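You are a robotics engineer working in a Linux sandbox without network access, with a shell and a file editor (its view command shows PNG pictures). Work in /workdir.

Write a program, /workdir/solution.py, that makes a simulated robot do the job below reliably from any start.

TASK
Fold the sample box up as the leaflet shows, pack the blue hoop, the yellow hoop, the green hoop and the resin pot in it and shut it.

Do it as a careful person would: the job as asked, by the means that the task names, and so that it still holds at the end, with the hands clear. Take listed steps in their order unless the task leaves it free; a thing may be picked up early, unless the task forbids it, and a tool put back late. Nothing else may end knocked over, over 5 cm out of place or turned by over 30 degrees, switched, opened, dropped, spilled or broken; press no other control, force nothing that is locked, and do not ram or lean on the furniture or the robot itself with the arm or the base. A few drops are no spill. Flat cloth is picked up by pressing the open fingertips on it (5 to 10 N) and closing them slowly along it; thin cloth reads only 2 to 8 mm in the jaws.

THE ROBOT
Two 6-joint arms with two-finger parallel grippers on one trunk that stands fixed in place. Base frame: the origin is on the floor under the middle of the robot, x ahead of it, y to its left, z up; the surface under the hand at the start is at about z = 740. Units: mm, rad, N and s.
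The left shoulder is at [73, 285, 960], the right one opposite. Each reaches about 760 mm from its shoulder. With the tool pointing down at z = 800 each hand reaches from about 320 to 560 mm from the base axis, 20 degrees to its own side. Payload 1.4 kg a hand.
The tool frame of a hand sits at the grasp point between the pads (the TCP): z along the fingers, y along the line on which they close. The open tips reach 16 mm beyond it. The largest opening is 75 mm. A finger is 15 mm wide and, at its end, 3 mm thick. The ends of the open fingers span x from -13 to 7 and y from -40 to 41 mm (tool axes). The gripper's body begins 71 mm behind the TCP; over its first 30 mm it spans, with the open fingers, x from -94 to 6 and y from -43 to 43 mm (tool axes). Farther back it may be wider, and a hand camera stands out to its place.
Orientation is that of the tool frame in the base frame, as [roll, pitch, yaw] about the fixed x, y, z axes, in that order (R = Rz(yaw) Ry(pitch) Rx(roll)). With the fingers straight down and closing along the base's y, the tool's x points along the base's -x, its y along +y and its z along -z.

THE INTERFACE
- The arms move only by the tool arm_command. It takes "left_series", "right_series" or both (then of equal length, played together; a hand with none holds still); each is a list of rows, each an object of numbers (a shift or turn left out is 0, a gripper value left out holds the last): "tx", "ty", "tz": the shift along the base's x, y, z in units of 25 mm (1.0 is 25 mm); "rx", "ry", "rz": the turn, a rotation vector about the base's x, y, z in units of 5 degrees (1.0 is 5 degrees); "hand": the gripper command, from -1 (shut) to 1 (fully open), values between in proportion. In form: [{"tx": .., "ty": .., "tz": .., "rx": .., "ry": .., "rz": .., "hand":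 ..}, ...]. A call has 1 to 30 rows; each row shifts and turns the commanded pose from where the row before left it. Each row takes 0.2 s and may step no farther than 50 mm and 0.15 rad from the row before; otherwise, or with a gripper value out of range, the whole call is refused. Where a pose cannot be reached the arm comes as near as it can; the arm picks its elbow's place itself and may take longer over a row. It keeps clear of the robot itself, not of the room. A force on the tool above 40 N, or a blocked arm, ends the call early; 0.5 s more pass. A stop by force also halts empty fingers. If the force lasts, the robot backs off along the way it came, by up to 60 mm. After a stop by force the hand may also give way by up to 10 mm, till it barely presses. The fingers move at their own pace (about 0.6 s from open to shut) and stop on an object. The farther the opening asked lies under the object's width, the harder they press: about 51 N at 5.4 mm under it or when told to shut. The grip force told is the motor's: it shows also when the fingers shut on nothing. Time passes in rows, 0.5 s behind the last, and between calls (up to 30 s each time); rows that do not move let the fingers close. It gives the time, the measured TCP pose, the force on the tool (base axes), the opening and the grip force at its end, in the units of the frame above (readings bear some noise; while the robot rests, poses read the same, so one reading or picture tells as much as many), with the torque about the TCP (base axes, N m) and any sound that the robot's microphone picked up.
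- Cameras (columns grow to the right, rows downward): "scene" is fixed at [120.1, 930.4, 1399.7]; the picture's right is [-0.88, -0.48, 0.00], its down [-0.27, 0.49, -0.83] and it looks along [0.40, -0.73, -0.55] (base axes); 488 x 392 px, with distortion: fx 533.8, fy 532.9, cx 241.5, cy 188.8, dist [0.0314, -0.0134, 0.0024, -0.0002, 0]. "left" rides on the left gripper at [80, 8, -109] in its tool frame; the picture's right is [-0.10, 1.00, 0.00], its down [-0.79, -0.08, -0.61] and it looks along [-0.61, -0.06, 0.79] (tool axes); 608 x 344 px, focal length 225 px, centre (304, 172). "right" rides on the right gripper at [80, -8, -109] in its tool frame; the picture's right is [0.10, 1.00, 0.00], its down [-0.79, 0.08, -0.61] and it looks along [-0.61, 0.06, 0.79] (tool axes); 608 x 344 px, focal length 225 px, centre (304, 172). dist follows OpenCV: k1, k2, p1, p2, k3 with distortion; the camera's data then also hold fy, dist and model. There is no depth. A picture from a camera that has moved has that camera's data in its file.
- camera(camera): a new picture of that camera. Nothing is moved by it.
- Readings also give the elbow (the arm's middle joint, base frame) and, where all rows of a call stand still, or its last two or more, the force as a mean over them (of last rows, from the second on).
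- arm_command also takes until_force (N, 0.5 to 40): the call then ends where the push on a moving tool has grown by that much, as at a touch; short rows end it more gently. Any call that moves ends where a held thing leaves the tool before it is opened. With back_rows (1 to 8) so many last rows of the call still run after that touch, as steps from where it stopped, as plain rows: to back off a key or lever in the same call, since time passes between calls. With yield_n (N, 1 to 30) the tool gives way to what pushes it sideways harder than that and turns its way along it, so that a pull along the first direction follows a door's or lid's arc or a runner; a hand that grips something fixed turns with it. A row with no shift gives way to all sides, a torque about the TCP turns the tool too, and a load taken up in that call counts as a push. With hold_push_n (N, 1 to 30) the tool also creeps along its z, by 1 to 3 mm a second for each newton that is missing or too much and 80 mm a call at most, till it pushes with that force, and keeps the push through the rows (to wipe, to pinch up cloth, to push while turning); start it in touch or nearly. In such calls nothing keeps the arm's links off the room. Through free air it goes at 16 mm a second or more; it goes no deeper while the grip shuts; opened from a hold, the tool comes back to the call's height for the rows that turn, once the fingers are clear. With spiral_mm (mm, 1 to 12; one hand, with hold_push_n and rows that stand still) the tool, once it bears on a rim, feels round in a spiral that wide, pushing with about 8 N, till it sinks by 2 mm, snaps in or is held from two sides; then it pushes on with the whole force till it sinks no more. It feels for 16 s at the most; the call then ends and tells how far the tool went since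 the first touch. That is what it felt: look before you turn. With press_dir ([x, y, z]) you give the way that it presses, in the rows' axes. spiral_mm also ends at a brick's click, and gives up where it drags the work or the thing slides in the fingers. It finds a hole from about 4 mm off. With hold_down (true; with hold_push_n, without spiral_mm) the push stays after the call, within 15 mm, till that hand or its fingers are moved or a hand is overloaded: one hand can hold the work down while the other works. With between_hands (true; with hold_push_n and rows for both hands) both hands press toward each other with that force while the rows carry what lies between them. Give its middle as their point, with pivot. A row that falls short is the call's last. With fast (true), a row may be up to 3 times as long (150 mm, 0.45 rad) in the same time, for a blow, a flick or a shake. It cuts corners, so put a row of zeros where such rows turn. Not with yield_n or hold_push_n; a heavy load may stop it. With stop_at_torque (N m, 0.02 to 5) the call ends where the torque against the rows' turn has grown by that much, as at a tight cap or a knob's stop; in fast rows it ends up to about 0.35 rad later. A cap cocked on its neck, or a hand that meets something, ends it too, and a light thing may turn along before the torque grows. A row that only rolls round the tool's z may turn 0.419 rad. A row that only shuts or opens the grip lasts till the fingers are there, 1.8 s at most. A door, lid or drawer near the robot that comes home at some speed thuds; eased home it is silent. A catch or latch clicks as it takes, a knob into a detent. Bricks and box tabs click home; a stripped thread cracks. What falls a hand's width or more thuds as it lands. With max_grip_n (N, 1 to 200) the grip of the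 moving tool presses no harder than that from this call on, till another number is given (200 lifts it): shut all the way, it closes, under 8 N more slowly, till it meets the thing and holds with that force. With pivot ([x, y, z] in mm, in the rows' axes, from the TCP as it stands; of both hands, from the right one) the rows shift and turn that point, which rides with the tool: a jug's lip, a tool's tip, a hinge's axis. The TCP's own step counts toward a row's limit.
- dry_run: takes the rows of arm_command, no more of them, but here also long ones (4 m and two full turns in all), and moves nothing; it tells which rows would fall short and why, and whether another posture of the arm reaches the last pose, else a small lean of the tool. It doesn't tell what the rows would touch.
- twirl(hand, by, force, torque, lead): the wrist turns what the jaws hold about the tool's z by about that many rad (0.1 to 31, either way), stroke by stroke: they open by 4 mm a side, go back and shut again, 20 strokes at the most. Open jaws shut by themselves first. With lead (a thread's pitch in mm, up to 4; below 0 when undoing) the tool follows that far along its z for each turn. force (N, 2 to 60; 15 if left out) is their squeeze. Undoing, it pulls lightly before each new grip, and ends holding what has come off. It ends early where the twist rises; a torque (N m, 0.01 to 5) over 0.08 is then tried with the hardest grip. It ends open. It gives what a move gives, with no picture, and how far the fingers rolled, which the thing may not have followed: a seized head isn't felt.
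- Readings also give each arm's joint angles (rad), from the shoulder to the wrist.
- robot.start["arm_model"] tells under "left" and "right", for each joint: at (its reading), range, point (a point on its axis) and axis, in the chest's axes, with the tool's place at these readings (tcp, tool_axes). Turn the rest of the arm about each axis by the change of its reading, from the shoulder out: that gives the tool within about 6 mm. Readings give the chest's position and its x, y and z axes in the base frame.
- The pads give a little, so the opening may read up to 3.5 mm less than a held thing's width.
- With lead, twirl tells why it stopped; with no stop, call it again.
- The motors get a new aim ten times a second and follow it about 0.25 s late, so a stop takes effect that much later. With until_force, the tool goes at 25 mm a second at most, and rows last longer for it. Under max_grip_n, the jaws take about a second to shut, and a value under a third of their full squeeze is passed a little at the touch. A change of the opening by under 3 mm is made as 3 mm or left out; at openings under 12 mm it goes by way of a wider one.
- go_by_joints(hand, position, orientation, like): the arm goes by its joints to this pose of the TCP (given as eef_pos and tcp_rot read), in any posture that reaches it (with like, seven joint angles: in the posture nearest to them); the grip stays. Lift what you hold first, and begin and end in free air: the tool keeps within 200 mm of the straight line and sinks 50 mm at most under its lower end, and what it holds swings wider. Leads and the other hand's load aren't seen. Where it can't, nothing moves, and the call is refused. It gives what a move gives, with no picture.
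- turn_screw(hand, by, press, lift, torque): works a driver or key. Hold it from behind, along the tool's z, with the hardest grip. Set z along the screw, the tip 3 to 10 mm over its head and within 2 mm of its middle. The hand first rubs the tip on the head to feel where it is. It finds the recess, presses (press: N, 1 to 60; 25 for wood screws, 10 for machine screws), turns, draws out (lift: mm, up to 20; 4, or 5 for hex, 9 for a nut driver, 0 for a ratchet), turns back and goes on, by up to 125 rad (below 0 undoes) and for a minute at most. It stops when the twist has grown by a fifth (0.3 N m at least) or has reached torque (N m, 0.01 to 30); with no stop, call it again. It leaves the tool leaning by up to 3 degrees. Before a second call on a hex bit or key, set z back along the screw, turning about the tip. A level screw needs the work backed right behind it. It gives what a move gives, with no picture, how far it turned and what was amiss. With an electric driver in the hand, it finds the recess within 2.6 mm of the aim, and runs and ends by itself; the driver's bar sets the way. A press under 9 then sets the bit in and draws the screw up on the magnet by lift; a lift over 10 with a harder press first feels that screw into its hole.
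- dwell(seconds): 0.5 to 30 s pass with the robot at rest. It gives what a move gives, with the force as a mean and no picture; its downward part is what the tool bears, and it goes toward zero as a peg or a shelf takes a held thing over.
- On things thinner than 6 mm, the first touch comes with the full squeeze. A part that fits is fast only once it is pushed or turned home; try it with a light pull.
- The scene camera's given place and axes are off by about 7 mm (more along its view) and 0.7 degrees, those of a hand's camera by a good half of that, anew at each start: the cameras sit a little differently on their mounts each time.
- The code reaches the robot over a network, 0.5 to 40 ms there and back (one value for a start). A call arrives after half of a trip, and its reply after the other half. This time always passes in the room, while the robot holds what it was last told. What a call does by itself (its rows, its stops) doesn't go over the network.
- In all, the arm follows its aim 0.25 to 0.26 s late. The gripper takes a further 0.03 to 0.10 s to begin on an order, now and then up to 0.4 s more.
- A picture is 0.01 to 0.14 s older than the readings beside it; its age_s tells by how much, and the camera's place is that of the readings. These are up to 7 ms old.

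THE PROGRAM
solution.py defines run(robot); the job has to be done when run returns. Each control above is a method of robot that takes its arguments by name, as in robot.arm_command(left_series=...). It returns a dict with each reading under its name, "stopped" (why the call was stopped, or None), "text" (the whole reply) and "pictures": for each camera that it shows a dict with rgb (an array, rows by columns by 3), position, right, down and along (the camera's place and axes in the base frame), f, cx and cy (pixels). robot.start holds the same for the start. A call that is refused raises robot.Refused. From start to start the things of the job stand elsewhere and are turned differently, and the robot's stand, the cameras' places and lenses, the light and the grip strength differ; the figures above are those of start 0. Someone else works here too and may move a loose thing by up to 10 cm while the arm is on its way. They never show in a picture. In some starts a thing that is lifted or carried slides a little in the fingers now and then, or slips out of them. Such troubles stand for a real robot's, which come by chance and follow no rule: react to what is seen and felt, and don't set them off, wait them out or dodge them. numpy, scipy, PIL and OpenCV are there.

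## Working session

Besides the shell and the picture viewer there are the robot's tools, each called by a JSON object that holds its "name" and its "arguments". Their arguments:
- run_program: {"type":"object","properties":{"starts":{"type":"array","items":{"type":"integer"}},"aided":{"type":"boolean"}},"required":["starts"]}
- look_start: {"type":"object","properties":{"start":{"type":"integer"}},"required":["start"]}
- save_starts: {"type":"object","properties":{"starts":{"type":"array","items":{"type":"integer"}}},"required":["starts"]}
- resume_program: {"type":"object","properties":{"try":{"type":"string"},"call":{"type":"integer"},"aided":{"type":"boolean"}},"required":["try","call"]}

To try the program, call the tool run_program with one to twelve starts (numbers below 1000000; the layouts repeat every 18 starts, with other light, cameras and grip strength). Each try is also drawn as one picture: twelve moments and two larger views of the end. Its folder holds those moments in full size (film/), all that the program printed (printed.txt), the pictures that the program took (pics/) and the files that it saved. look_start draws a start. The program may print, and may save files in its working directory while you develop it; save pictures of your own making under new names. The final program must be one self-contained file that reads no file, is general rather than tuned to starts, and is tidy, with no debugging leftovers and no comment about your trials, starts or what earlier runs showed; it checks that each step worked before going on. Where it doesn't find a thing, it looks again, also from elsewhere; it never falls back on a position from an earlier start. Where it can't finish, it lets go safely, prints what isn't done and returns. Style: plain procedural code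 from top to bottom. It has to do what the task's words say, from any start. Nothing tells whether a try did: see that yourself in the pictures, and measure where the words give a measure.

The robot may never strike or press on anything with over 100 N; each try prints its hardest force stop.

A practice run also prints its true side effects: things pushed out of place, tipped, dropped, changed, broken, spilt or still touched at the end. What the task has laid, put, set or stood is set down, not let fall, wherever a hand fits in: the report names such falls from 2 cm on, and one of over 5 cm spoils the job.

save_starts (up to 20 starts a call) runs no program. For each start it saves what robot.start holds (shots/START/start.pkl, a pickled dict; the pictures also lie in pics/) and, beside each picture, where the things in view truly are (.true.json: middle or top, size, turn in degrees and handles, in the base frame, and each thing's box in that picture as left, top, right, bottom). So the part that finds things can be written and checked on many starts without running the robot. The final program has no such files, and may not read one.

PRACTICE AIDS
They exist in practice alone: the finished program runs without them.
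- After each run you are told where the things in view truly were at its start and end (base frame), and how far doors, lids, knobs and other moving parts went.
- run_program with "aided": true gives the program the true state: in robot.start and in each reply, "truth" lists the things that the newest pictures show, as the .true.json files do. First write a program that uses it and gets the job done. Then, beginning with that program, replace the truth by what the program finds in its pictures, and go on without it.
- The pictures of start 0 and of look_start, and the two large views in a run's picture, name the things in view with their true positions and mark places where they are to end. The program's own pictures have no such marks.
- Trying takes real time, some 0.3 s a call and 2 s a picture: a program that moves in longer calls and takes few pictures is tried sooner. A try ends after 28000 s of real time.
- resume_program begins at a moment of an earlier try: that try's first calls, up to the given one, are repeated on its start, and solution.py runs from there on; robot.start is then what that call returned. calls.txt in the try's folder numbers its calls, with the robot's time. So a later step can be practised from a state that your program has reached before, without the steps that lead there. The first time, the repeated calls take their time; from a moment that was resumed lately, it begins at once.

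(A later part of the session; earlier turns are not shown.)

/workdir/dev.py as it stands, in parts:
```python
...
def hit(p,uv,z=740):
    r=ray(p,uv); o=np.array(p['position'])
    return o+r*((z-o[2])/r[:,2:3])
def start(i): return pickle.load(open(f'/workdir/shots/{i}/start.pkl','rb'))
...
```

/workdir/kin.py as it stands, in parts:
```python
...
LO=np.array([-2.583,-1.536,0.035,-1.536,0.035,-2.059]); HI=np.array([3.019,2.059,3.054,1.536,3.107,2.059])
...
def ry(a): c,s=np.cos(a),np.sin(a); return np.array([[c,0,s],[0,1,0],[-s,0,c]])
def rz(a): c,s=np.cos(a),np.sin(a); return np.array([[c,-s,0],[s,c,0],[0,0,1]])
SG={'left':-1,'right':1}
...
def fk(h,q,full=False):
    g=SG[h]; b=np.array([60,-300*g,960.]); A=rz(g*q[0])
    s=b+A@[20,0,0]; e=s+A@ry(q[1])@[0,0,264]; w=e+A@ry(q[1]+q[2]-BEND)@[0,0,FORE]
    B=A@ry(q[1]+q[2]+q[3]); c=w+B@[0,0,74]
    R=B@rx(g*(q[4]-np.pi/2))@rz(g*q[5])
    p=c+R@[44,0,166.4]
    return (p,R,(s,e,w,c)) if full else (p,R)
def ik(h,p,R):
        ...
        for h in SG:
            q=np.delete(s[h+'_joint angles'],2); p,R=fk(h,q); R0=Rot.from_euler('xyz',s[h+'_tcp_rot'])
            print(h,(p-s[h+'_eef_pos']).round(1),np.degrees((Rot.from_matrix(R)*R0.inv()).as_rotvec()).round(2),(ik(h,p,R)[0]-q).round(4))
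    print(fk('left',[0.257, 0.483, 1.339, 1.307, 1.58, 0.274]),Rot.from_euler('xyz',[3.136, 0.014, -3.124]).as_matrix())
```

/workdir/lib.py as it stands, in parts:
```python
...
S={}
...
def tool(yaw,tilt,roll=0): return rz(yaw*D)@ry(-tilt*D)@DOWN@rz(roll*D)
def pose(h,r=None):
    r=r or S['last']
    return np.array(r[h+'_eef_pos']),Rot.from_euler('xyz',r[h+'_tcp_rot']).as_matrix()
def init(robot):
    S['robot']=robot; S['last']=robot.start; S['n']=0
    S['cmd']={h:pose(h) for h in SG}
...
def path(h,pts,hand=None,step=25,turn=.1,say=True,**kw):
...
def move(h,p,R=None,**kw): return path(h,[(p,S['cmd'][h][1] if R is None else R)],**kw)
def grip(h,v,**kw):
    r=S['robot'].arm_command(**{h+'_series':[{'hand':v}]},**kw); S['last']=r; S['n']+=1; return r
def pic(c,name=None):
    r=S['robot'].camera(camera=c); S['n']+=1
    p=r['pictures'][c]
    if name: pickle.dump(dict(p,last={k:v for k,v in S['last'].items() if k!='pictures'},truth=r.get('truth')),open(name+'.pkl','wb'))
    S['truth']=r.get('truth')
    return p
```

View /workdir/v/a.png

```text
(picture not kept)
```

```bash
cd /workdir; cat > t6.py <<'E'
from dev import *
from lib import *
np.set_printoptions(precision=2)
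def tips(rgb,boxes):
    out=[]
    for x0,x1 in boxes:
        g=cv2.resize(rgb[125:185,x0:x1].max(2).astype('f4'),None,fx=4,fy=4,interpolation=cv2.INTER_LINEAR)
        dark=np.percentile(g[-20:],8); bg=np.median(g[:20])
        m=(g<(dark+min(bg,140))/2).astype('u1'); m=cv2.morphologyEx(m,cv2.MORPH_OPEN,np.ones((7,7)))
        n,l,st,_=cv2.connectedComponentsWithStats(m); k=1+st[1:,4].argmax(); ys,xs=np.nonzero(l==k); y=ys.min()
        out.append([(xs[ys<y+14].mean()+.5)/4-.5+x0,y/4-.5+125])
    return np.array(out)
MR={'left':np.array([[-.097,.995,0],[-.787,-.077,-.612],[-.609,-.06,.791]]).T}; MR['right']=MR['left']*[[-1,1,1],[1,-1,-1],[-1,1,1]]
for h in SG:
    A=[]
    for i in range(18):
        p=start(i)['pictures'][h]
        try: A.append(tips(p['rgb'],((215,275),(335,395))).ravel())
        except Exception: pass
    A=np.array(A); m=np.median(A,0); A=A[abs(A-m).max(1)<12]; m=A.mean(0); print(h,len(A),m,A.std(0),(A[:,2]-A[:,0]).std())
    o=np.array([80,-7.8*SG[h],-109])
    for uv in m.reshape(2,2):
        r=MR[h]@[(uv[0]-304)/225,(uv[1]-172)/225,1]; print('   tip',o+r*(16+109)/r[2])
    for d,i in (('004_start0',0),('004_start14',14)):
        T=np.array([tips(pickle.load(open(f'runs/{d}/{h}{k:02d}.pkl','rb'))['rgb'],((275,335),))[0] for k in range(16)])
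        print('   shut',np.median(T,0),'open',tips(start(i)['pictures'][h]['rgb'],((215,275),(335,395))).ravel())
E
python3 t6.py
```

```text
left 18 [244.09 148.65 365.63 138.04] [2.87 3.77 3.69 4.15] 4.697216959417963
   tip [  6.64 -38.57  16.  ]
   tip [ 6.87 39.52 16.  ]
   shut [304.75 146.  ] open [242.22 151.5  369.67 140.75]
   shut [301.65 144.75] open [242.95 150.5  362.39 139.25]
right 16 [240.74 138.8  364.7  149.25] [4.4  3.77 3.39 3.86] 3.6479711809469784
   tip [  6.23 -40.58  16.  ]
   tip [ 6.24 39.19 16.  ]
   shut [306.99 149.25] open [244.35 144.75 367.7  154.5 ]
   shut [309.35 140.5 ] open [247.03 135.5  369.33 146.5 ]
```

```bash
cd /workdir; cat > solution.py <<'E'
import sys; sys.path.insert(0,'/workdir')
from lib import *
def run(robot):
    init(robot)
    robot.arm_command(left_series=[{'hand':-1}],right_series=[{'hand':-1}])
    log=[]
    def mv(h,p,R,**kw):
        q0=ik(h,*S['cmd'][h])[0]; qa=ik(h,*pose(h))[0]
        r=move(h,p,R,say=False,**kw); log.append((h,q0,qa,ik(h,p,R)[0],ik(h,*pose(h))[0],r[h+'_wrist_force'],r['clock']))
    rng=np.random.default_rng(0)
    for h in SG:
        g=-SG[h]; p0=np.array([380,g*160,860.]); R0=tool(-g*30,25)
        mv(h,p0,R0); q=ik(h,p0,R0)[0]
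        for k in range(24):
            q1=q+rng.choice([-1,1],6)*rng.uniform(.03,.08,6)*(1 if k<12 else .25)
            mv(h,*fk(h,q1))
            if k%4==3:
                r=robot.dwell(seconds=1.5); S['last']=r; log.append((h,None,None,ik(h,*S['cmd'][h])[0],ik(h,*pose(h))[0],r[h+'_wrist_force'],r['clock']))
    pickle.dump(log,open('log.pkl','wb'))
    move('right',[380,-130,900],tool(60,40))
    for i,(roll,hand) in enumerate(((0,-1),(0,1),(60,-1),(-60,-1))):
        move('left',[430,30,830],tool(-30,20,roll),hand=hand,say=False); grip('left',hand)
        pic('right',f'g{i}')
    move('left',[380,250,800],tool(-30,30),hand=-1)
    for z in (775,765,760,755,750,745,740,735,730,740,750,760,770):
        move('left',[380,250,z],tool(-30,30))
E
```

```text
(no output)
```

{"name": "run_program", "arguments": {"starts": [0]}}

```text
start 0: the program ran to its end; ended at 103 s after 90 calls; force stops 4, the hardest at 60 N; side effects: none; picture: runs/005_start0/film.png
truly, at the start (base frame, mm): sample box middle [375.0, 17.0, 741.0], turned -80.0 degrees; blue hoop middle [428.0, -212.0, 758.0], turned 169.0 degrees; sample box inside top [377.0, 17.0, 743.0], turned -80.0 degrees; yellow hoop middle [350.0, -197.0, 758.0], turned 169.0 degrees; green hoop middle [413.0, -295.0, 758.0], turned 169.0 degrees; resin pot middle [334.0, -280.0, 759.0], turned 169.0 degrees; sample box front wall middle [283.0, 1.0, 741.0], turned to -0.0 degrees (shut 90.0, open 0.0); sample box wall top middle [256.0, -3.0, 741.0], turned to -0.0 degrees (shut 90.0, open 0.0); sample box inner wall middle [230.0, -8.0, 741.0], turned to -0.0 degrees (shut 90.0, open 0.0); sample box left front ear middle [263.0, 110.0, 741.0], turned to -0.0 degrees (shut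 90.0, open 0.0); sample box right front ear middle [300.0, -108.0, 741.0], turned to -0.0 degrees (shut 90.0, open 0.0); sample board middle [381.0, -246.0, 744.0], turned 169.0 degrees; sample box left side middle [357.0, 126.0, 741.0], turned to 0.0 degrees (shut 90.0, open 0.0); sample box right side middle [394.0, -92.0, 741.0], turned to 0.0 degrees (shut 90.0, open 0.0); sample box back wall middle [467.0, 33.0, 741.0], turned to -0.0 degrees (shut 90.0, open 0.0); sample box left back ear middle [448.0, 141.0, 741.0], turned to 0.0 degrees (shut 90.0, open 0.0)
truly, at the end (base frame, mm): sample box middle [375.0, 17.0, 741.0], turned -80.0 degrees; blue hoop middle [428.0, -212.0, 758.0], turned 169.0 degrees; sample box inside top [377.0, 17.0, 743.0], turned -80.0 degrees; yellow hoop middle [350.0, -197.0, 758.0], turned 169.0 degrees; green hoop middle [413.0, -295.0, 758.0], turned 169.0 degrees; resin pot middle [334.0, -280.0, 759.0], turned 169.0 degrees; sample box left side middle [357.0, 126.0, 741.0], turned to 0.0 degrees (shut 90.0, open 0.0); sample box left back ear middle [448.0, 141.0, 741.0], turned to 0.0 degrees (shut 90.0, open 0.0); sample box right side middle [394.0, -92.0, 741.0], turned to 0.0 degrees (shut 90.0, open 0.0); sample box right front ear middle [300.0, -108.0, 741.0], turned to -0.0 degrees (shut 90.0, open 0.0); sample box left front ear middle [263.0, 110.0, 741.0], turned to -0.0 degrees (shut 90.0, open 0.0); sample box left lid wing middle [540.0, 146.0, 741.0], turned to 0.0 degrees (shut 90.0, open 0.0); sample board middle [381.0, -246.0, 744.0], turned 169.0 degrees; sample box right back ear middle [485.0, -76.0, 741.0], turned to 0.0 degrees (shut 90.0, open 0.0); sample box front wall middle [283.0, 1.0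, 741.0], turned to -0.0 degrees (shut 90.0, open 0.0); sample box back wall middle [467.0, 33.0, 741.0], turned to -0.0 degrees (shut 90.0, open 0.0)
truly, parts that move: sample box front wall turns from 90 (shut) to 0 (open) degrees: -0 at the start, -0 to -0 on the way, -0 at the end; sample box wall top turns from 90 (shut) to 0 (open) degrees: -0 at the start, -0 to -0 on the way, -0 at the end; sample box inner wall turns from 90 (shut) to 0 (open) degrees: -0 at the start, -0 to -0 on the way, -0 at the end; sample box left front ear turns from 90 (shut) to 0 (open) degrees: -0 at the start, -0 to -0 on the way, -0 at the end; sample box right front ear turns from 90 (shut) to 0 (open) degrees: -0 at the start, -0 to -0 on the way, -0 at the end; sample box left side turns from 90 (shut) to 0 (open) degrees: 0 at the start, 0 to 0 on the way, 0 at the end; sample box right side turns from 90 (shut) to 0 (open) degrees: 0 at the start, 0 to 0 on the way, 0 at the end; sample box back wall turns from 90 (shut) to 0 (open) degrees: -0 at the start, -0 to -0 on the way, -0 at the end
51 right cmd [ 380. -130.  900.] err [-2.3 -2.9 -2.6] [-0.6  0.5 -0.9] F [-0.9, 0.8, 0.1]  75.9
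64 left cmd [380. 250. 800.] err [-2.4  1.6 -1.9] [0.2 1.5 2. ] F [0.4, 0.0, -0.6]  92.2
65 left cmd [380. 250. 775.] err [-3.3  0.7  0.1] [0.1 1.1 0.3] F [0.0, -0.2, 1.3]  93.2
66 left cmd [380. 250. 765.] err [-3.3  0.2  0.2] [0.1 0.7 0.1] F [0.5, -0.5, 1.1]  93.9
67 left cmd [380. 250. 760.] err [-2.1  0.   0.5] [0.1 0.5 0.2] F [-0.5, 0.1, 0.5]  94.6
68 left cmd [380. 250. 755.] err [-2.1  0.   0.5] [0.1 0.5 0.2] F [1.0, 0.2, 1.4]  95.3
69 left cmd [380. 250. 750.] err [-1.9  0.4  0.8] [0.1 0.6 0.3] F [-0.9, 1.1, 5.4]  96.1
70 left cmd [380. 250. 745.] err [-2.8  0.   4.3] [-0.1  0.9  0.2] F [-12.0, 5.0, 32.7]  96.8
71 left cmd [380. 250. 740.] err [-2.  -0.5  9.8] [-0.4  0.7  0.3] F [-8.5, 3.4, 20.3] stopped in row 1 (left hand): the force on the tool passed its limit at 52 N (the readings are from after the stop); the commanded pose is now the measured one 97.8
72 left cmd [380. 250. 735.] err [-1.8 -0.5 15.3] [-0.7  0.6  0.4] F [-5.7, 1.4, 12.0] stopped in row 1 (left hand): the force on the tool passed its limit at 48 N (the readings are from after the stop); the commanded pose is now the measured one 98.6
73 left cmd [380. 250. 730.] err [-1.6 -0.5 20.3] [-1.   0.7  0.4] F [-4.8, 3.0, 11.3] stopped in row 1 (left hand): the force on the tool passed its limit at 60 N (the readings are from after the stop); the commanded pose is now the measured one 99.5
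74 left cmd [380. 250. 740.] err [-1.7 -0.3 10.2] [-1.   0.8  0.5] F [-6.4, 0.9, 13.7] stopped in row 1 (left hand): the force on the tool passed its limit at 48 N (the readings are from after the stop); the commanded pose is now the measured one 100.5
75 left cmd [380. 250. 750.] err [-1.7 -0.5  0.2] [-0.6  0.7  0.3] F [-5.2, 2.7, 15.9]  101.2
76 left cmd [380. 250. 760.] err [ 0.6 -1.  -3.3] [-0.4  0.1  0.2] F [-0.4, -0.5, -0.8]  101.9
77 left cmd [380. 250. 770.] err [ 0.5 -0.6 -3.3] [-0.4 -0.   0.1] F [0.2, -0.1, -0.6]  102.6
```

```bash
cd /workdir; python3 -c "
from lib import *
np.set_printoptions(precision=2)
L=pickle.load(open('runs/005_start0/log.pkl','rb'))
for h,q0,qa,qc,qr,F,t in L[:31]:
    if q0 is None: print('   dwell',(qr-qc)/D)
    else: print(h,(qc-q0)/D,'err*sign',(qr-qc)/D*np.sign(qc-q0))
for h in SG:
  A=np.array([np.r_[np.sign(qc-q0),(qr-qc)/D] for hh,q0,qa,qc,qr,F,t in L if hh==h and q0 is not None][1:13])
  print(h,[np.polyfit(A[:,j],A[:,6+j],1) for j in range(6)])
ims=[pickle.load(open(f'runs/005_start0/g{n}.pkl','rb'))['rgb'][::-1,::-1,::-1][60:300,150:460] for n in range(4)]
ims=[cv2.resize((255*(i/255)**.6).astype('u1'),None,fx=2.4,fy=2.4,interpolation=cv2.INTER_CUBIC) for i in ims]
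cv2.imwrite('v/b.png',np.vstack([np.hstack(ims[r*2:r*2+2]) for r in range(2)]))
"
```

```text
left [-25.1  -14.63  42.55 -52.42  -3.18 -53.95] err*sign [-0.1  -0.19 -0.37 -1.91 -0.84 -1.64]
left [ 1.77  4.05  4.33 -3.46 -3.81 -3.28] err*sign [ 0.04 -0.51 -0.   -1.22 -0.83 -0.77]
left [ 2.41 -2.23 -8.14  5.68  8.    0.01] err*sign [ 0.08 -0.18 -0.21 -1.   -0.91  0.33]
left [-6.25 -5.46  0.24 -5.7  -7.01 -1.31] err*sign [-0.04 -0.21 -0.02 -0.93 -0.77 -0.23]
left [5.77 6.47 1.47 7.27 6.04 7.18] err*sign [-0.07 -0.12 -0.25 -0.65 -0.84 -0.74]
   dwell [-0.06 -0.08 -0.11 -0.49 -0.65 -0.31]
left [-6.44 -6.19  4.75 -0.36 -5.91  0.23] err*sign [-0.17 -0.42 -0.28  0.33 -1.03 -0.37]
left [ 0.78  7.46 -6.61 -5.83  6.92 -0.95] err*sign [-0.17 -0.08  0.1  -1.01 -0.93 -0.33]
left [ 5.96 -6.48  5.84 -0.47 -1.94 -3.87] err*sign [-0.01 -0.43 -0.39 -0.57 -0.38 -0.68]
left [-1.71  6.8   0.9   0.86  1.23  6.35] err*sign [ 0.11 -0.37 -0.04 -0.17 -0.54 -0.98]
   dwell [-0.12 -0.31 -0.   -0.14 -0.54 -0.68]
left [-5.23 -7.91 -7.33  6.46 -6.56 -8.26] err*sign [ 0.01  0.03 -0.3  -1.   -0.73 -0.87]
left [ 0.03 -0.33  0.81 -0.05  0.99  7.7 ] err*sign [-0.05 -0.29 -0.33  0.34 -0.46 -1.23]
left [ 7.1   8.35  8.22 -2.24  6.55 -8.08] err*sign [-0.03 -0.5   0.14 -0.7  -0.71 -0.65]
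left [-8.21 -0.17 -6.94 -5.41 -7.49 -0.12] err*sign [-0.03  0.17 -0.25 -0.61 -0.77 -0.01]
   dwell [ 0.01 -0.24  0.22  0.27  0.28 -0.07]
left [ 4.47 -5.31  2.92  4.24  2.19  5.48] err*sign [ 0.17 -0.38 -0.38 -0.83 -0.56 -0.88]
left [-1.13  0.21 -1.56 -0.14  1.41 -1.7 ] err*sign [-0.12  0.14  0.04  0.25 -0.77 -0.42]
left [ 0.04  1.59  0.3  -1.84 -1.45 -0.03] err*sign [ 0.19 -0.04 -0.31 -0.97 -0.74 -0.51]
left [-0.48 -1.54  0.    1.86  1.87  1.17] err*sign [-0.2  -0.45 -0.21 -0.52 -0.65 -0.49]
   dwell [ 0.18  0.37 -0.21 -0.23 -0.52 -0.52]
left [ 2.14 -0.03 -0.2  -0.42 -0.35 -1.02] err*sign [-0.14 -0.3  -0.1  -0.08  0.21 -0.45]
left [-2.12  1.25  2.07 -0.91  0.01  1.22] err*sign [-0.32 -0.09 -0.38 -0.81 -0.04 -0.54]
left [ 0.45 -1.14 -2.1   1.53  0.09 -0.06] err*sign [-0.09 -0.22 -0.09 -0.67 -0.2   0.21]
left [ 1.71  1.63  1.96 -2.18 -1.89 -1.64] err*sign [ 0.01 -0.34 -0.14 -0.92 -0.56 -0.52]
   dwell [ 0.11 -0.24 -0.17  0.56  0.48  0.41]
left [-0.15 -0.07 -0.36  0.4   2.17  0.13] err*sign [-0.15  0.12  0.07  0.19 -0.66  0.19]
left [-0.11 -0.45  0.58 -0.13 -0.65  1.81] err*sign [ 0.04 -0.29 -0.28 -0.14 -0.19 -0.59]
left [-0.24  0.42 -0.56  1.68  0.43 -2.1 ] err*sign [-0.17 -0.06 -0.08 -0.74 -0.05 -0.82]
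left [-1.12 -1.62 -0.09 -1.79 -0.37  1.83] err*sign [-0.18 -0.44  0.19 -0.89 -0.14 -0.54]
   dwell [ 0.17  0.4  -0.22  0.84  0.16 -0.33]
left [array([-0.03, -0.  ]), array([-0.25, -0.06]), array([-0.16,  0.01]), array([-0.62, -0.08]), array([-0.74,  0.01]), array([-0.55, -0.05])]
right [array([-0.  , -0.07]), array([-0.19, -0.14]), array([-0.16,  0.34]), array([-0.64, -0.31]), array([-0.65, -0.01]), array([-0.76, -0.18])]
```

View /workdir/v/b.png

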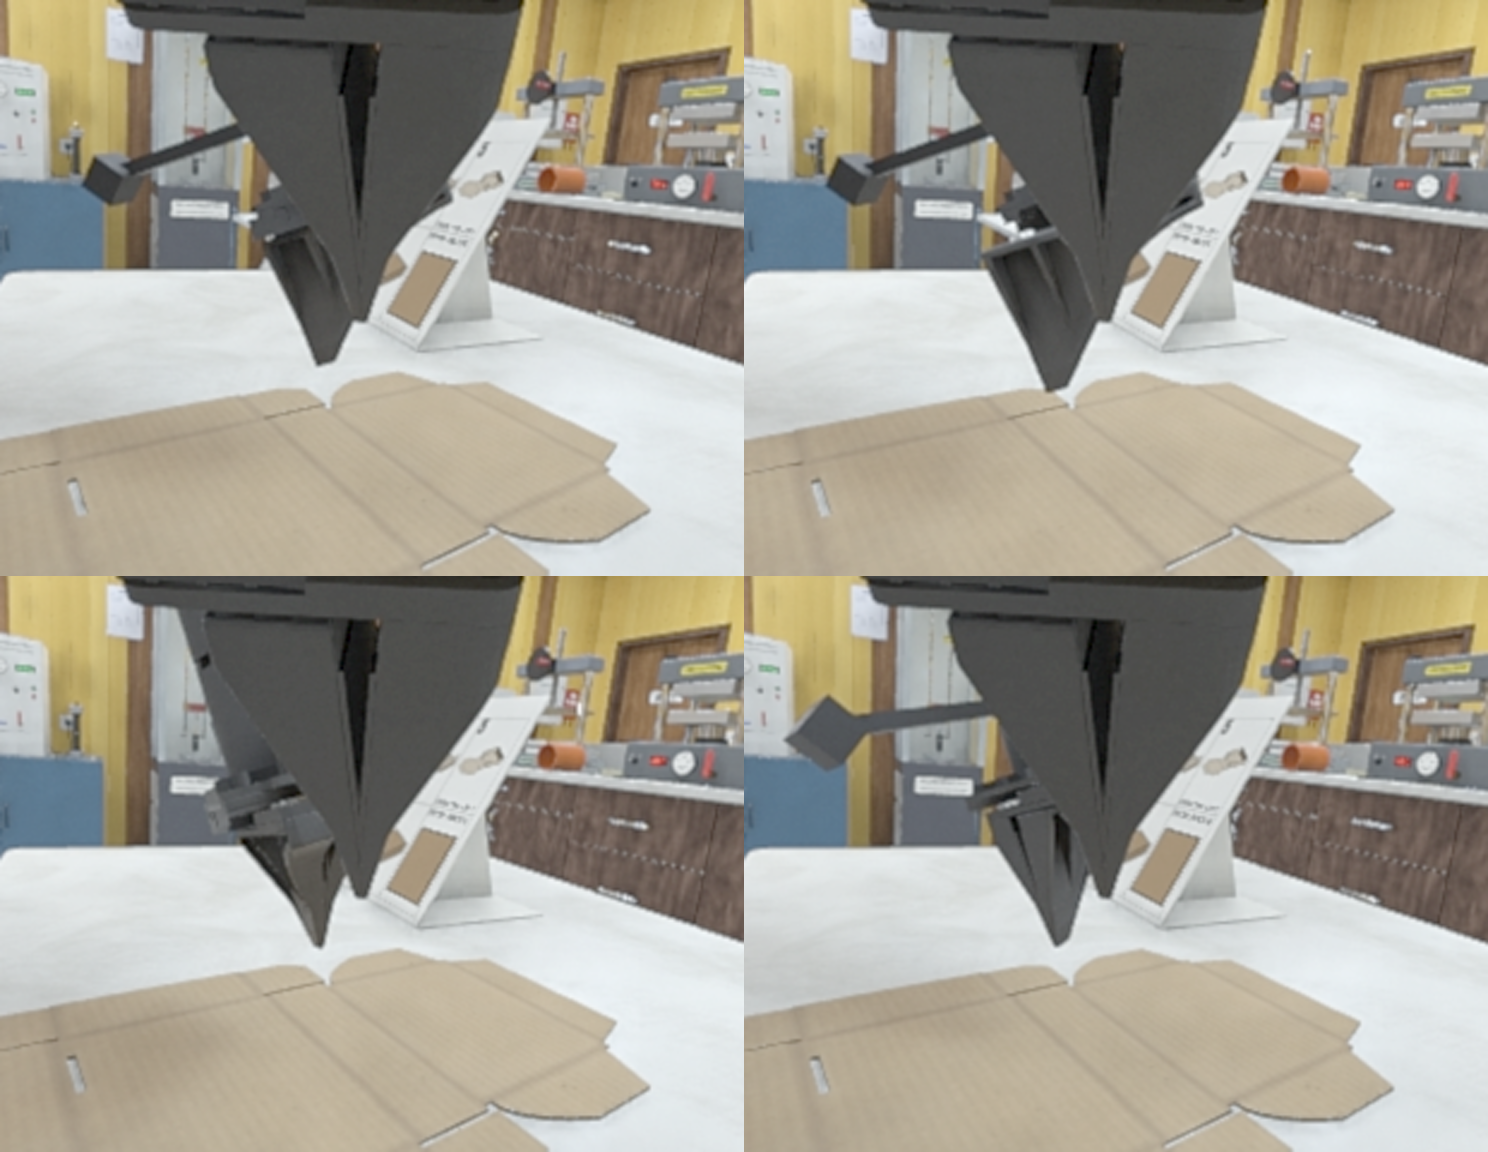

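```bash
cd /workdir
cat > lib.py <<'E'
import numpy as np, pickle, cv2
from scipy.spatial.transform import Rotation as Rot
from kin import *
np.set_printoptions(precision=1,suppress=True,linewidth=200)
D=np.pi/180
DOWN=np.diag([-1.,1,-1])
S={}
TIP=np.array([2.5,0,16])
LAG=np.array([.03,.25,.17,.72,.75,.65])*D
def rv(R): return Rot.from_matrix(R).as_rotvec()
def ex(w): return Rot.from_rotvec(w).as_matrix()
def ortho(M): u,_,v=np.linalg.svd(M); return u@v
MR={'left':ortho(np.array([[-.097,.995,0],[-.787,-.077,-.612],[-.609,-.06,.791]]).T)}; MR['right']=MR['left']*[[-1,1,1],[1,-1,-1],[-1,1,1]]
MT={h:np.array([80,-7.8*SG[h],-109.2]) for h in SG}
def tool(yaw,tilt,roll=0): return rz(yaw*D)@ry(-tilt*D)@DOWN@rz(roll*D)
def pose(h,r=None):
    r=r or S['last']
    return np.array(r[h+'_eef_pos']),Rot.from_euler('xyz',r[h+'_tcp_rot']).as_matrix()
def sag(h,q):
    a=q[1]+q[2]; b=a+q[3]
    return D*np.array([0,0,-.7*np.sin(a-BEND),.75*np.sin(b)*np.sin(q[4]),-.3*np.cos(b)*np.cos(q[4])*-1,0])
def true_fk(h,q,c):
    p,R=fk(h,q+c[:6]*D+sag(h,q)); return p+c[6:9],R
def true_cam(h,q,c):
    p,R=true_fk(h,q,c); return p+R@(MT[h]+c[12:15]),R@ex(c[9:12]*D)@MR[h]
def pic_q(h,p):
    R=ortho(np.array([p['right'],p['down'],p['along']]).T)@MR[h].T
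    return ik(h,p['position']-R@MT[h],R)[0]
def want(h,tip,R):
    c=S['cal'][h]; q0=ik(h,np.array(tip)-R@TIP-c[6:9],R)[0]; q=q0-c[:6]*D
    return q-sag(h,q-sag(h,q))
def margin(q): return min((q-LO).min(),(HI-q).min(),q[2]-BEND-.05)
def now(h):
    p,R=true_fk(h,ik(h,*pose(h))[0],S['cal'][h]); return p+R@TIP,R
def init(robot,cal=None,state=None):
    S['robot']=robot; S['last']=robot.start; S['n']=0; S['cal']=cal or {h:np.zeros(15) for h in SG}
    S['cmd']={h:pose(h) for h in SG}; S['aim']={h:now(h) for h in SG}; S['dir']={h:np.zeros(6) for h in SG}; S['bias']={h:np.zeros(6) for h in SG}
    if state: S.update(pickle.load(open(state,'rb')))
def save(name):
    pickle.dump({k:v for k,v in S.items() if k not in ('robot','last')},open(name+'.pkl','wb')); print('SAVED',name,'call',S['n'])
def call(name,**kw):
    r=getattr(S['robot'],name)(**kw); S['n']+=1
    if name!='camera': S['last']=r
    if 'truth' in r: S['truth']={t['name'].replace('sample box ',''):t for t in r['truth']}
    return r
def plan(h,pts,step,turn):
    p0,R0=S['aim'][h]; out=[]
    for p,R in pts:
        p=np.array(p,float); R=R0 if R is None else R; w=rv(R@R0.T)
        n=int(max(np.linalg.norm(p-p0)/step,np.linalg.norm(w)/turn))+1
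        out+=[(p0+(p-p0)*k/n,ex(w*k/n)@R0) for k in range(1,n+1)]; p0,R0=p,R
    return out
def rows(h,way):
    out=[]; q0=want(h,*S['aim'][h])
    for p,R in way:
        q=want(h,p,R)
        if margin(q)<0: print('UNREACHABLE',h,p,q.round(2))
        S['dir'][h]=np.clip(S['dir'][h]+(q-q0)/(.25*D),-1,1); q0=q
        P,Q=fk(h,q+LAG*S['dir'][h]+S['bias'][h]); P0,Q0=S['cmd'][h]
        out.append(dict(zip(['tx','ty','tz','rx','ry','rz'],map(float,np.r_[(P-P0)/25,rv(Q@Q0.T)/D/5]))))
        S['cmd'][h]=(P,Q); S['aim'][h]=(p,R)
    return out
def path(h,pts,hand=None,step=25,turn=.09,say=True,free=False,**kw):
    rs=rows(h,plan(h,pts,step,turn))
    if hand is not None: rs[0]['hand']=hand
    for i in range(0,len(rs),30):
        r=call('arm_command',**{h+'_series':rs[i:i+30]},**kw)
        if r['stopped']: break
    p,R=now(h); a=S['aim'][h]
    if say: print(S['n'],h,'aim',tobox(a[0]),'err',S['B'][1].T@(p-a[0]),'F',S['B'][1].T@r[h+'_wrist_force'],(r['stopped'] or '')[:90],r['clock'])
    if r['stopped'] or 'hold_push_n' in kw: S['cmd'][h]=pose(h); S['aim'][h]=(p,R); S['dir'][h]=np.zeros(6); S['bias'][h]=np.zeros(6)
    elif free: S['bias'][h]+=.7*(want(h,*a)-ik(h,*pose(h))[0])
    return r
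def move(h,p,R=None,**kw): return path(h,[(p,R)],**kw)
def grip(h,v,**kw): return call('arm_command',**{h+'_series':[{'hand':v}]},**kw)
def pic(c,name=None):
    r=call('camera',camera=c); p=r['pictures'][c]
    if name: pickle.dump(dict(p,hand=c,truth=r.get('truth'),cal=S['cal']),open(name+'.pkl','wb'))
    return p
def setbox(c,yaw): S['B']=(np.array([c[0],c[1],740.]),rz(yaw*D)); S['yaw']=yaw
def W(u,v,z): return S['B'][0]+S['B'][1]@[u,v,z]
def tobox(p): return S['B'][1].T@(p-S['B'][0])
def T(yaw,tilt,roll=0): return tool(yaw+S['yaw'],tilt,roll)
def ang(*names):
    t=S['truth']; b=t.get('sample box',{})
    print('   ANG',{n:t[n]['now'] for n in t if 'now' in t[n] and (abs(t[n]['now'])>.5 or n in names)},b.get('centre'),b.get('yaw'),b.get('tilt'))
E
cat > t7.py <<'E'
from lib import *
from scipy.optimize import least_squares
import t6
F=pickle.load(open('fits.pkl','rb')); np.set_printoptions(precision=2)
from dev import start
for d,i in (('004_start0',0),('004_start14',14)):
  cal={}
  for h in SG:
    data=[(pic_q(h,pickle.load(open(f,'rb'))),F[f][0],F[f][1]) for f in sorted(F) if f'{d}/{h}' in f]
    uv=t6.tips(start(i)['pictures'][h]['rgb'],((215,275),(335,395)))
    def res(x):
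        out=[]
        for q,R1,t1 in data:
            tc,Rc=true_cam(h,q,x); X=t1+R1@[0,0,150]
            out.append(np.r_[rv(R1@Rc.T)/D/.3,(Rc@R1.T@(X-t1)+tc-X)/1.])
        C=(np.array([[6.5,-39.4,16],[6.5,39.4,16]])-MT[h]-x[12:15])@ex(x[9:12]*D)@MR[h]
        e=C[:,:2]/C[:,2:]*225+[304,172]-uv
        return np.r_[np.ravel(out),x/np.r_[[3]*6,[15]*3,[.5]*3,[4]*3],e.ravel()/.4]
    s=least_squares(res,np.zeros(15),loss='soft_l1',f_scale=2); r=s.fun[:-19].reshape(-1,6)
    print(d,h,s.x,np.median(abs(r),0)*1.48,s.fun[-4:]*.4); cal[h]=s.x
  pickle.dump(cal,open(f'cal{i}.pkl','wb'))
E
python3 t7.py | tail -4
cat > solution.py <<'E'
import sys; sys.path.insert(0,'/workdir')
from lib import *
def run(robot):
    init(robot,pickle.load(open('/workdir/cal0.pkl','rb'))); setbox([375.2,17],9.8)
    call('arm_command',left_series=[{'hand':-1}],right_series=[{'hand':-1}])
    move('left',W(0,160,60),T(-90,30),free=True)
    move('right',W(0,-30,30),T(60,35),free=True)
    move('right',W(0,-30,8),free=True)
    move('right',W(0,-30,-3),until_force=5,step=3)
    pic('scene'); pic('right','r0')
    move('left',W(0,145,8),free=True)
    move('left',W(0,145,-3),until_force=3,step=3)
    pic('left','l0')
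    z=tobox(now('left')[0])[2]; print(z)
    save('s0')
    for v in (140,137,135,133):
        move('left',W(0,v,z+.3),step=2); ang()
    for a in (5,10,20,30,45,60):
        move('left',W(0,86.5+47*np.cos(a*D),z+47*np.sin(a*D)),step=3); ang()
    pic('left','l1'); pic('right','r1')
    move('left',W(0,170,40)); ang()
    for k in range(4): call('dwell',seconds=3); ang()
E
```

```text
004_start0 left [ -0.46   0.43   0.84  -3.02  -0.76  -0.66 -11.62   1.63   5.39  -0.26  -0.36  -0.27  -0.73  -2.1    6.  ] [1.56 0.85 2.17 0.92 1.21 0.5 ] [-0.07 -0.33 -0.32 -0.06]
004_start0 right [ -0.38   0.88   0.09  -3.01  -1.    -0.79 -13.61  -3.29   5.15   0.08  -0.43   0.2    3.08  -1.08   4.04] [1.15 0.36 1.76 1.01 0.99 0.93] [-0.09 -0.23  0.03  0.03]
004_start14 left [ 0.13  0.37  1.   -0.17  0.32  2.34  1.24  3.64  5.5  -0.47 -0.22  0.11  2.85  0.26 -2.46] [1.57 0.52 1.18 0.88 1.03 0.77] [-0.03 -0.33 -0.22  0.14]
004_start14 right [-0.11  1.01 -0.15  4.23  0.42 -0.19 13.39 -2.34  1.25 -0.2  -0.47 -0.3  -1.3  -3.38  0.59] [1.02 0.49 1.6  1.62 1.92 1.66] [-0.42 -0.15  0.41 -0.24]
```

{"name": "run_program", "arguments": {"starts": [0], "aided": true}}

```text
start 0: the program ran to its end; ended at 40 s after 27 calls; force stops 0; side effects: sample box is still touched; picture: runs/006_start0/film.png
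truly, at the start (base frame, mm): sample box middle [375.0, 17.0, 741.0], turned -80.0 degrees; blue hoop middle [428.0, -212.0, 758.0], turned 169.0 degrees; sample box inside top [377.0, 17.0, 743.0], turned -80.0 degrees; yellow hoop middle [350.0, -197.0, 758.0], turned 169.0 degrees; green hoop middle [413.0, -295.0, 758.0], turned 169.0 degrees; resin pot middle [334.0, -280.0, 759.0], turned 169.0 degrees; sample box front wall middle [283.0, 1.0, 741.0], turned to -0.0 degrees (shut 90.0, open 0.0); sample box wall top middle [256.0, -3.0, 741.0], turned to -0.0 degrees (shut 90.0, open 0.0); sample box inner wall middle [230.0, -8.0, 741.0], turned to -0.0 degrees (shut 90.0, open 0.0); sample box left front ear middle [263.0, 110.0, 741.0], turned to -0.0 degrees (shut 90.0, open 0.0); sample box right front ear middle [300.0, -108.0, 741.0], turned to -0.0 degrees (shut 90.0, open 0.0); sample board middle [381.0, -246.0, 744.0], turned 169.0 degrees; sample box left side middle [357.0, 126.0, 741.0], turned to 0.0 degrees (shut 90.0, open 0.0); sample box right side middle [394.0, -92.0, 741.0], turned to 0.0 degrees (shut 90.0, open 0.0); sample box back wall middle [467.0, 33.0, 741.0], turned to -0.0 degrees (shut 90.0, open 0.0); sample box left back ear middle [448.0, 141.0, 741.0], turned to 0.0 degrees (shut 90.0, open 0.0)
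truly, at the end (base frame, mm): sample box middle [377.0, 19.0, 742.0], turned -80.0 degrees; sample box inside top [378.0, 19.0, 743.0], turned -80.0 degrees; yellow hoop middle [350.0, -197.0, 758.0], turned 169.0 degrees; resin pot middle [334.0, -280.0, 759.0], turned 169.0 degrees; sample box right side middle [395.0, -90.0, 742.0], turned to 0.0 degrees (shut 90.0, open 0.0); sample box left side middle [358.0, 128.0, 742.0], turned to 0.0 degrees (shut 90.0, open 0.0); sample box front wall middle [285.0, 3.0, 742.0], turned to 0.0 degrees (shut 90.0, open 0.0); sample box back wall middle [468.0, 35.0, 741.0], turned to -0.0 degrees (shut 90.0, open 0.0); sample box right back ear middle [487.0, -74.0, 742.0], turned to 0.0 degrees (shut 90.0, open 0.0); sample box right front ear middle [302.0, -106.0, 742.0], turned to 0.0 degrees (shut 90.0, open 0.0); sample box left back ear middle [449.0, 143.0, 742.0], turned to 0.0 degrees (shut 90.0, open 0.0); sample box left front ear middle [264.0, 112.0, 742.0], turned to 0.0 degrees (shut 90.0, open 0.0); sample box wall top middle [258.0, -2.0, 742.0], turned to -0.0 degrees (shut 90.0, open 0.0); sample box inner wall middle [231.0, -6.0, 742.0], turned to -0.0 degrees (shut 90.0, open 0.0); sample box lid middle [555.0, 50.0, 741.0], turned to 0.0 degrees (shut 90.0, open 0.0); sample box right lid wing middle [575.0, -49.0, 742.0], turned to 0.0 degrees (shut 90.0, open 0.0)
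truly, parts that move: sample box front wall turns from 90 (shut) to 0 (open) degrees: -0 at the start, -0 to -0 on the way, 0 at the end; sample box wall top turns from 90 (shut) to 0 (open) degrees: -0 at the start, -0 to -0 on the way, -0 at the end; sample box inner wall turns from 90 (shut) to 0 (open) degrees: -0 at the start, -0 to -0 on the way, -0 at the end; sample box left front ear turns from 90 (shut) to 0 (open) degrees: -0 at the start, -0 to -0 on the way, 0 at the end; sample box right front ear turns from 90 (shut) to 0 (open) degrees: -0 at the start, -0 to -0 on the way, 0 at the end; sample box left side turns from 90 (shut) to 0 (open) degrees: 0 at the start, 0 to 0 on the way, 0 at the end; sample box right side turns from 90 (shut) to 0 (open) degrees: 0 at the start, 0 to 0 on the way, 0 at the end; sample box back wall turns from 90 (shut) to 0 (open) degrees: -0 at the start, -0 to -0 on the way, -0 at the end
2 left aim [  0. 160.  60.] err [-0.1  0.7 -0.7] F [-0.3 -0.8  0.2]  5.3
3 right aim [ -0. -30.  30.] err [-2.6 -0.7 -0.7] F [-1. -0.  1.]  8.8
4 right aim [ -0. -30.   8.] err [-2.2  0.2 -1.5] F [0.3 0.4 0.8]  9.5
5 right aim [ -0. -30.  -3.] err [2.5 2.1 8.3] F [-0.2  0.3  0. ] stopped in row 4 (right hand): the force on the tool changed by as much as was asked; the  10.8
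8 left aim [ -0. 145.   8.] err [-3.9  4.2 -0.5] F [-1.1 -0.3  0.7]  12.0
9 left aim [ -0. 145.  -3.] err [2.3 0.8 4.9] F [-1.2  0.3  0.2] stopped in row 4 (left hand): the force on the tool changed by as much as was asked; the c 13.4
1.8993016737329071
SAVED s0 call 10
11 left aim [  0.  140.    2.2] err [ 2.2  4.9 -0.5] F [0.6 3.9 6.6]  14.7
   ANG {} [376.0, 19.0, 742.0] -80.0 0
12 left aim [ -0.  137.    2.2] err [ 2.   7.7 -0.9] F [-3.   5.3  8.1]  15.7
   ANG {} [376.0, 19.0, 742.0] -80.0 0
13 left aim [  0.  135.    2.2] err [ 1.6  9.5 -1. ] F [-2.6  6.6 13.1]  16.4
   ANG {} [376.0, 19.0, 742.0] -80.0 0
14 left aim [  0.  133.    2.2] err [ 1.6 11.3 -1.1] F [-3.   7.9 14.3]  17.1
   ANG {} [376.0, 19.0, 742.0] -80.0 0
15 left aim [ -0.  133.3   6. ] err [ 0.6  5.1 -1.8] F [ 1.  -0.1 -0.3]  18.0
   ANG {} [377.0, 19.0, 741.0] -80.0 0
16 left aim [  0.  132.8  10.1] err [ 3.3  2.7 -0.8] F [-0.2 -0.6 -1.3]  19.0
   ANG {} [377.0, 19.0, 742.0] -80.0 0
17 left aim [ -0.  130.7  18. ] err [ 2.8  2.9 -0.9] F [ 0.1  0.3 -1.3]  20.1
   ANG {} [377.0, 19.0, 742.0] -80.0 0
18 left aim [  0.  127.2  25.4] err [ 2.3  2.5 -1.2] F [-0.   0.9 -1.6]  21.2
   ANG {} [377.0, 19.0, 742.0] -80.0 0
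19 left aim [ -0.  119.7  35.1] err [ 1.3  1.5 -0.8] F [ 0.9  1.3 -0.5]  22.7
   ANG {} [377.0, 19.0, 742.0] -80.0 0
20 left aim [ -0.  110.   42.6] err [ 0.5  1.2 -0.5] F [ 0.5  0.1 -1.4]  24.3
   ANG {} [377.0, 19.0, 742.0] -80.0 0
23 left aim [  0. 170.  40.] err [ 0.5 -0.7  0.4] F [ 1.7 -0.4 -0.2]  25.4
   ANG {} [377.0, 19.0, 742.0] -80.0 0
   ANG {} [377.0, 19.0, 742.0] -80.0 0
   ANG {} [377.0, 19.0, 742.0] -80.0 0
   ANG {} [377.0, 19.0, 742.0] -80.0 0
   ANG {} [377.0, 19.0, 742.0] -80.0 0
```

```bash
cd /workdir; cat > solution.py <<'E'
import sys; sys.path.insert(0,'/workdir')
from lib import *
def run(robot):
    init(robot,pickle.load(open('/workdir/cal0.pkl','rb'))); setbox([375.2,17],9.8)
    call('arm_command',left_series=[{'hand':1}],right_series=[{'hand':-1}])
    R=S['B'][1]@rx(-10*D)@DOWN
    def fin(u,v,z,o,R=R): return W(u,v,z)-R@[0,o/2,0]
    move('left',fin(0,143,60,75),R,free=True)
    move('right',W(0,-30,30),T(60,35),free=True)
    move('right',W(0,-30,8),free=True)
    r=path('right',[(S['aim']['right'][0],None)]*3,hold_push_n=10,hold_down=True,press_dir=[0,0,-1]); print(r['text'][:300])
    pic('scene'); 
    move('left',fin(0,143,8,75),free=True)
    move('left',fin(0,143,-3,75),until_force=3,step=3)
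    p,R1=now('left'); z=tobox(p+R1@[0,37.5,0]); print(z)
    save('s0')
    o=75-2*(z[1]-135+4)
    r=grip('left',o/37.5-1); print(r['left_opening'],r['left_wrist_force'],r['right_wrist_force']); ang()
    pic('left','l0')
    for a in (5,10,20,30,45,60):
        move('left',fin(0,86.5+44*np.cos(a*D),44*np.sin(a*D),o),R,step=3); ang()
    pic('left','l1'); pic('right','r1')
    move('left',fin(0,143,40,o)); ang()
    for k in range(4): call('dwell',seconds=3); ang()
E
```

```text
(no output)
```

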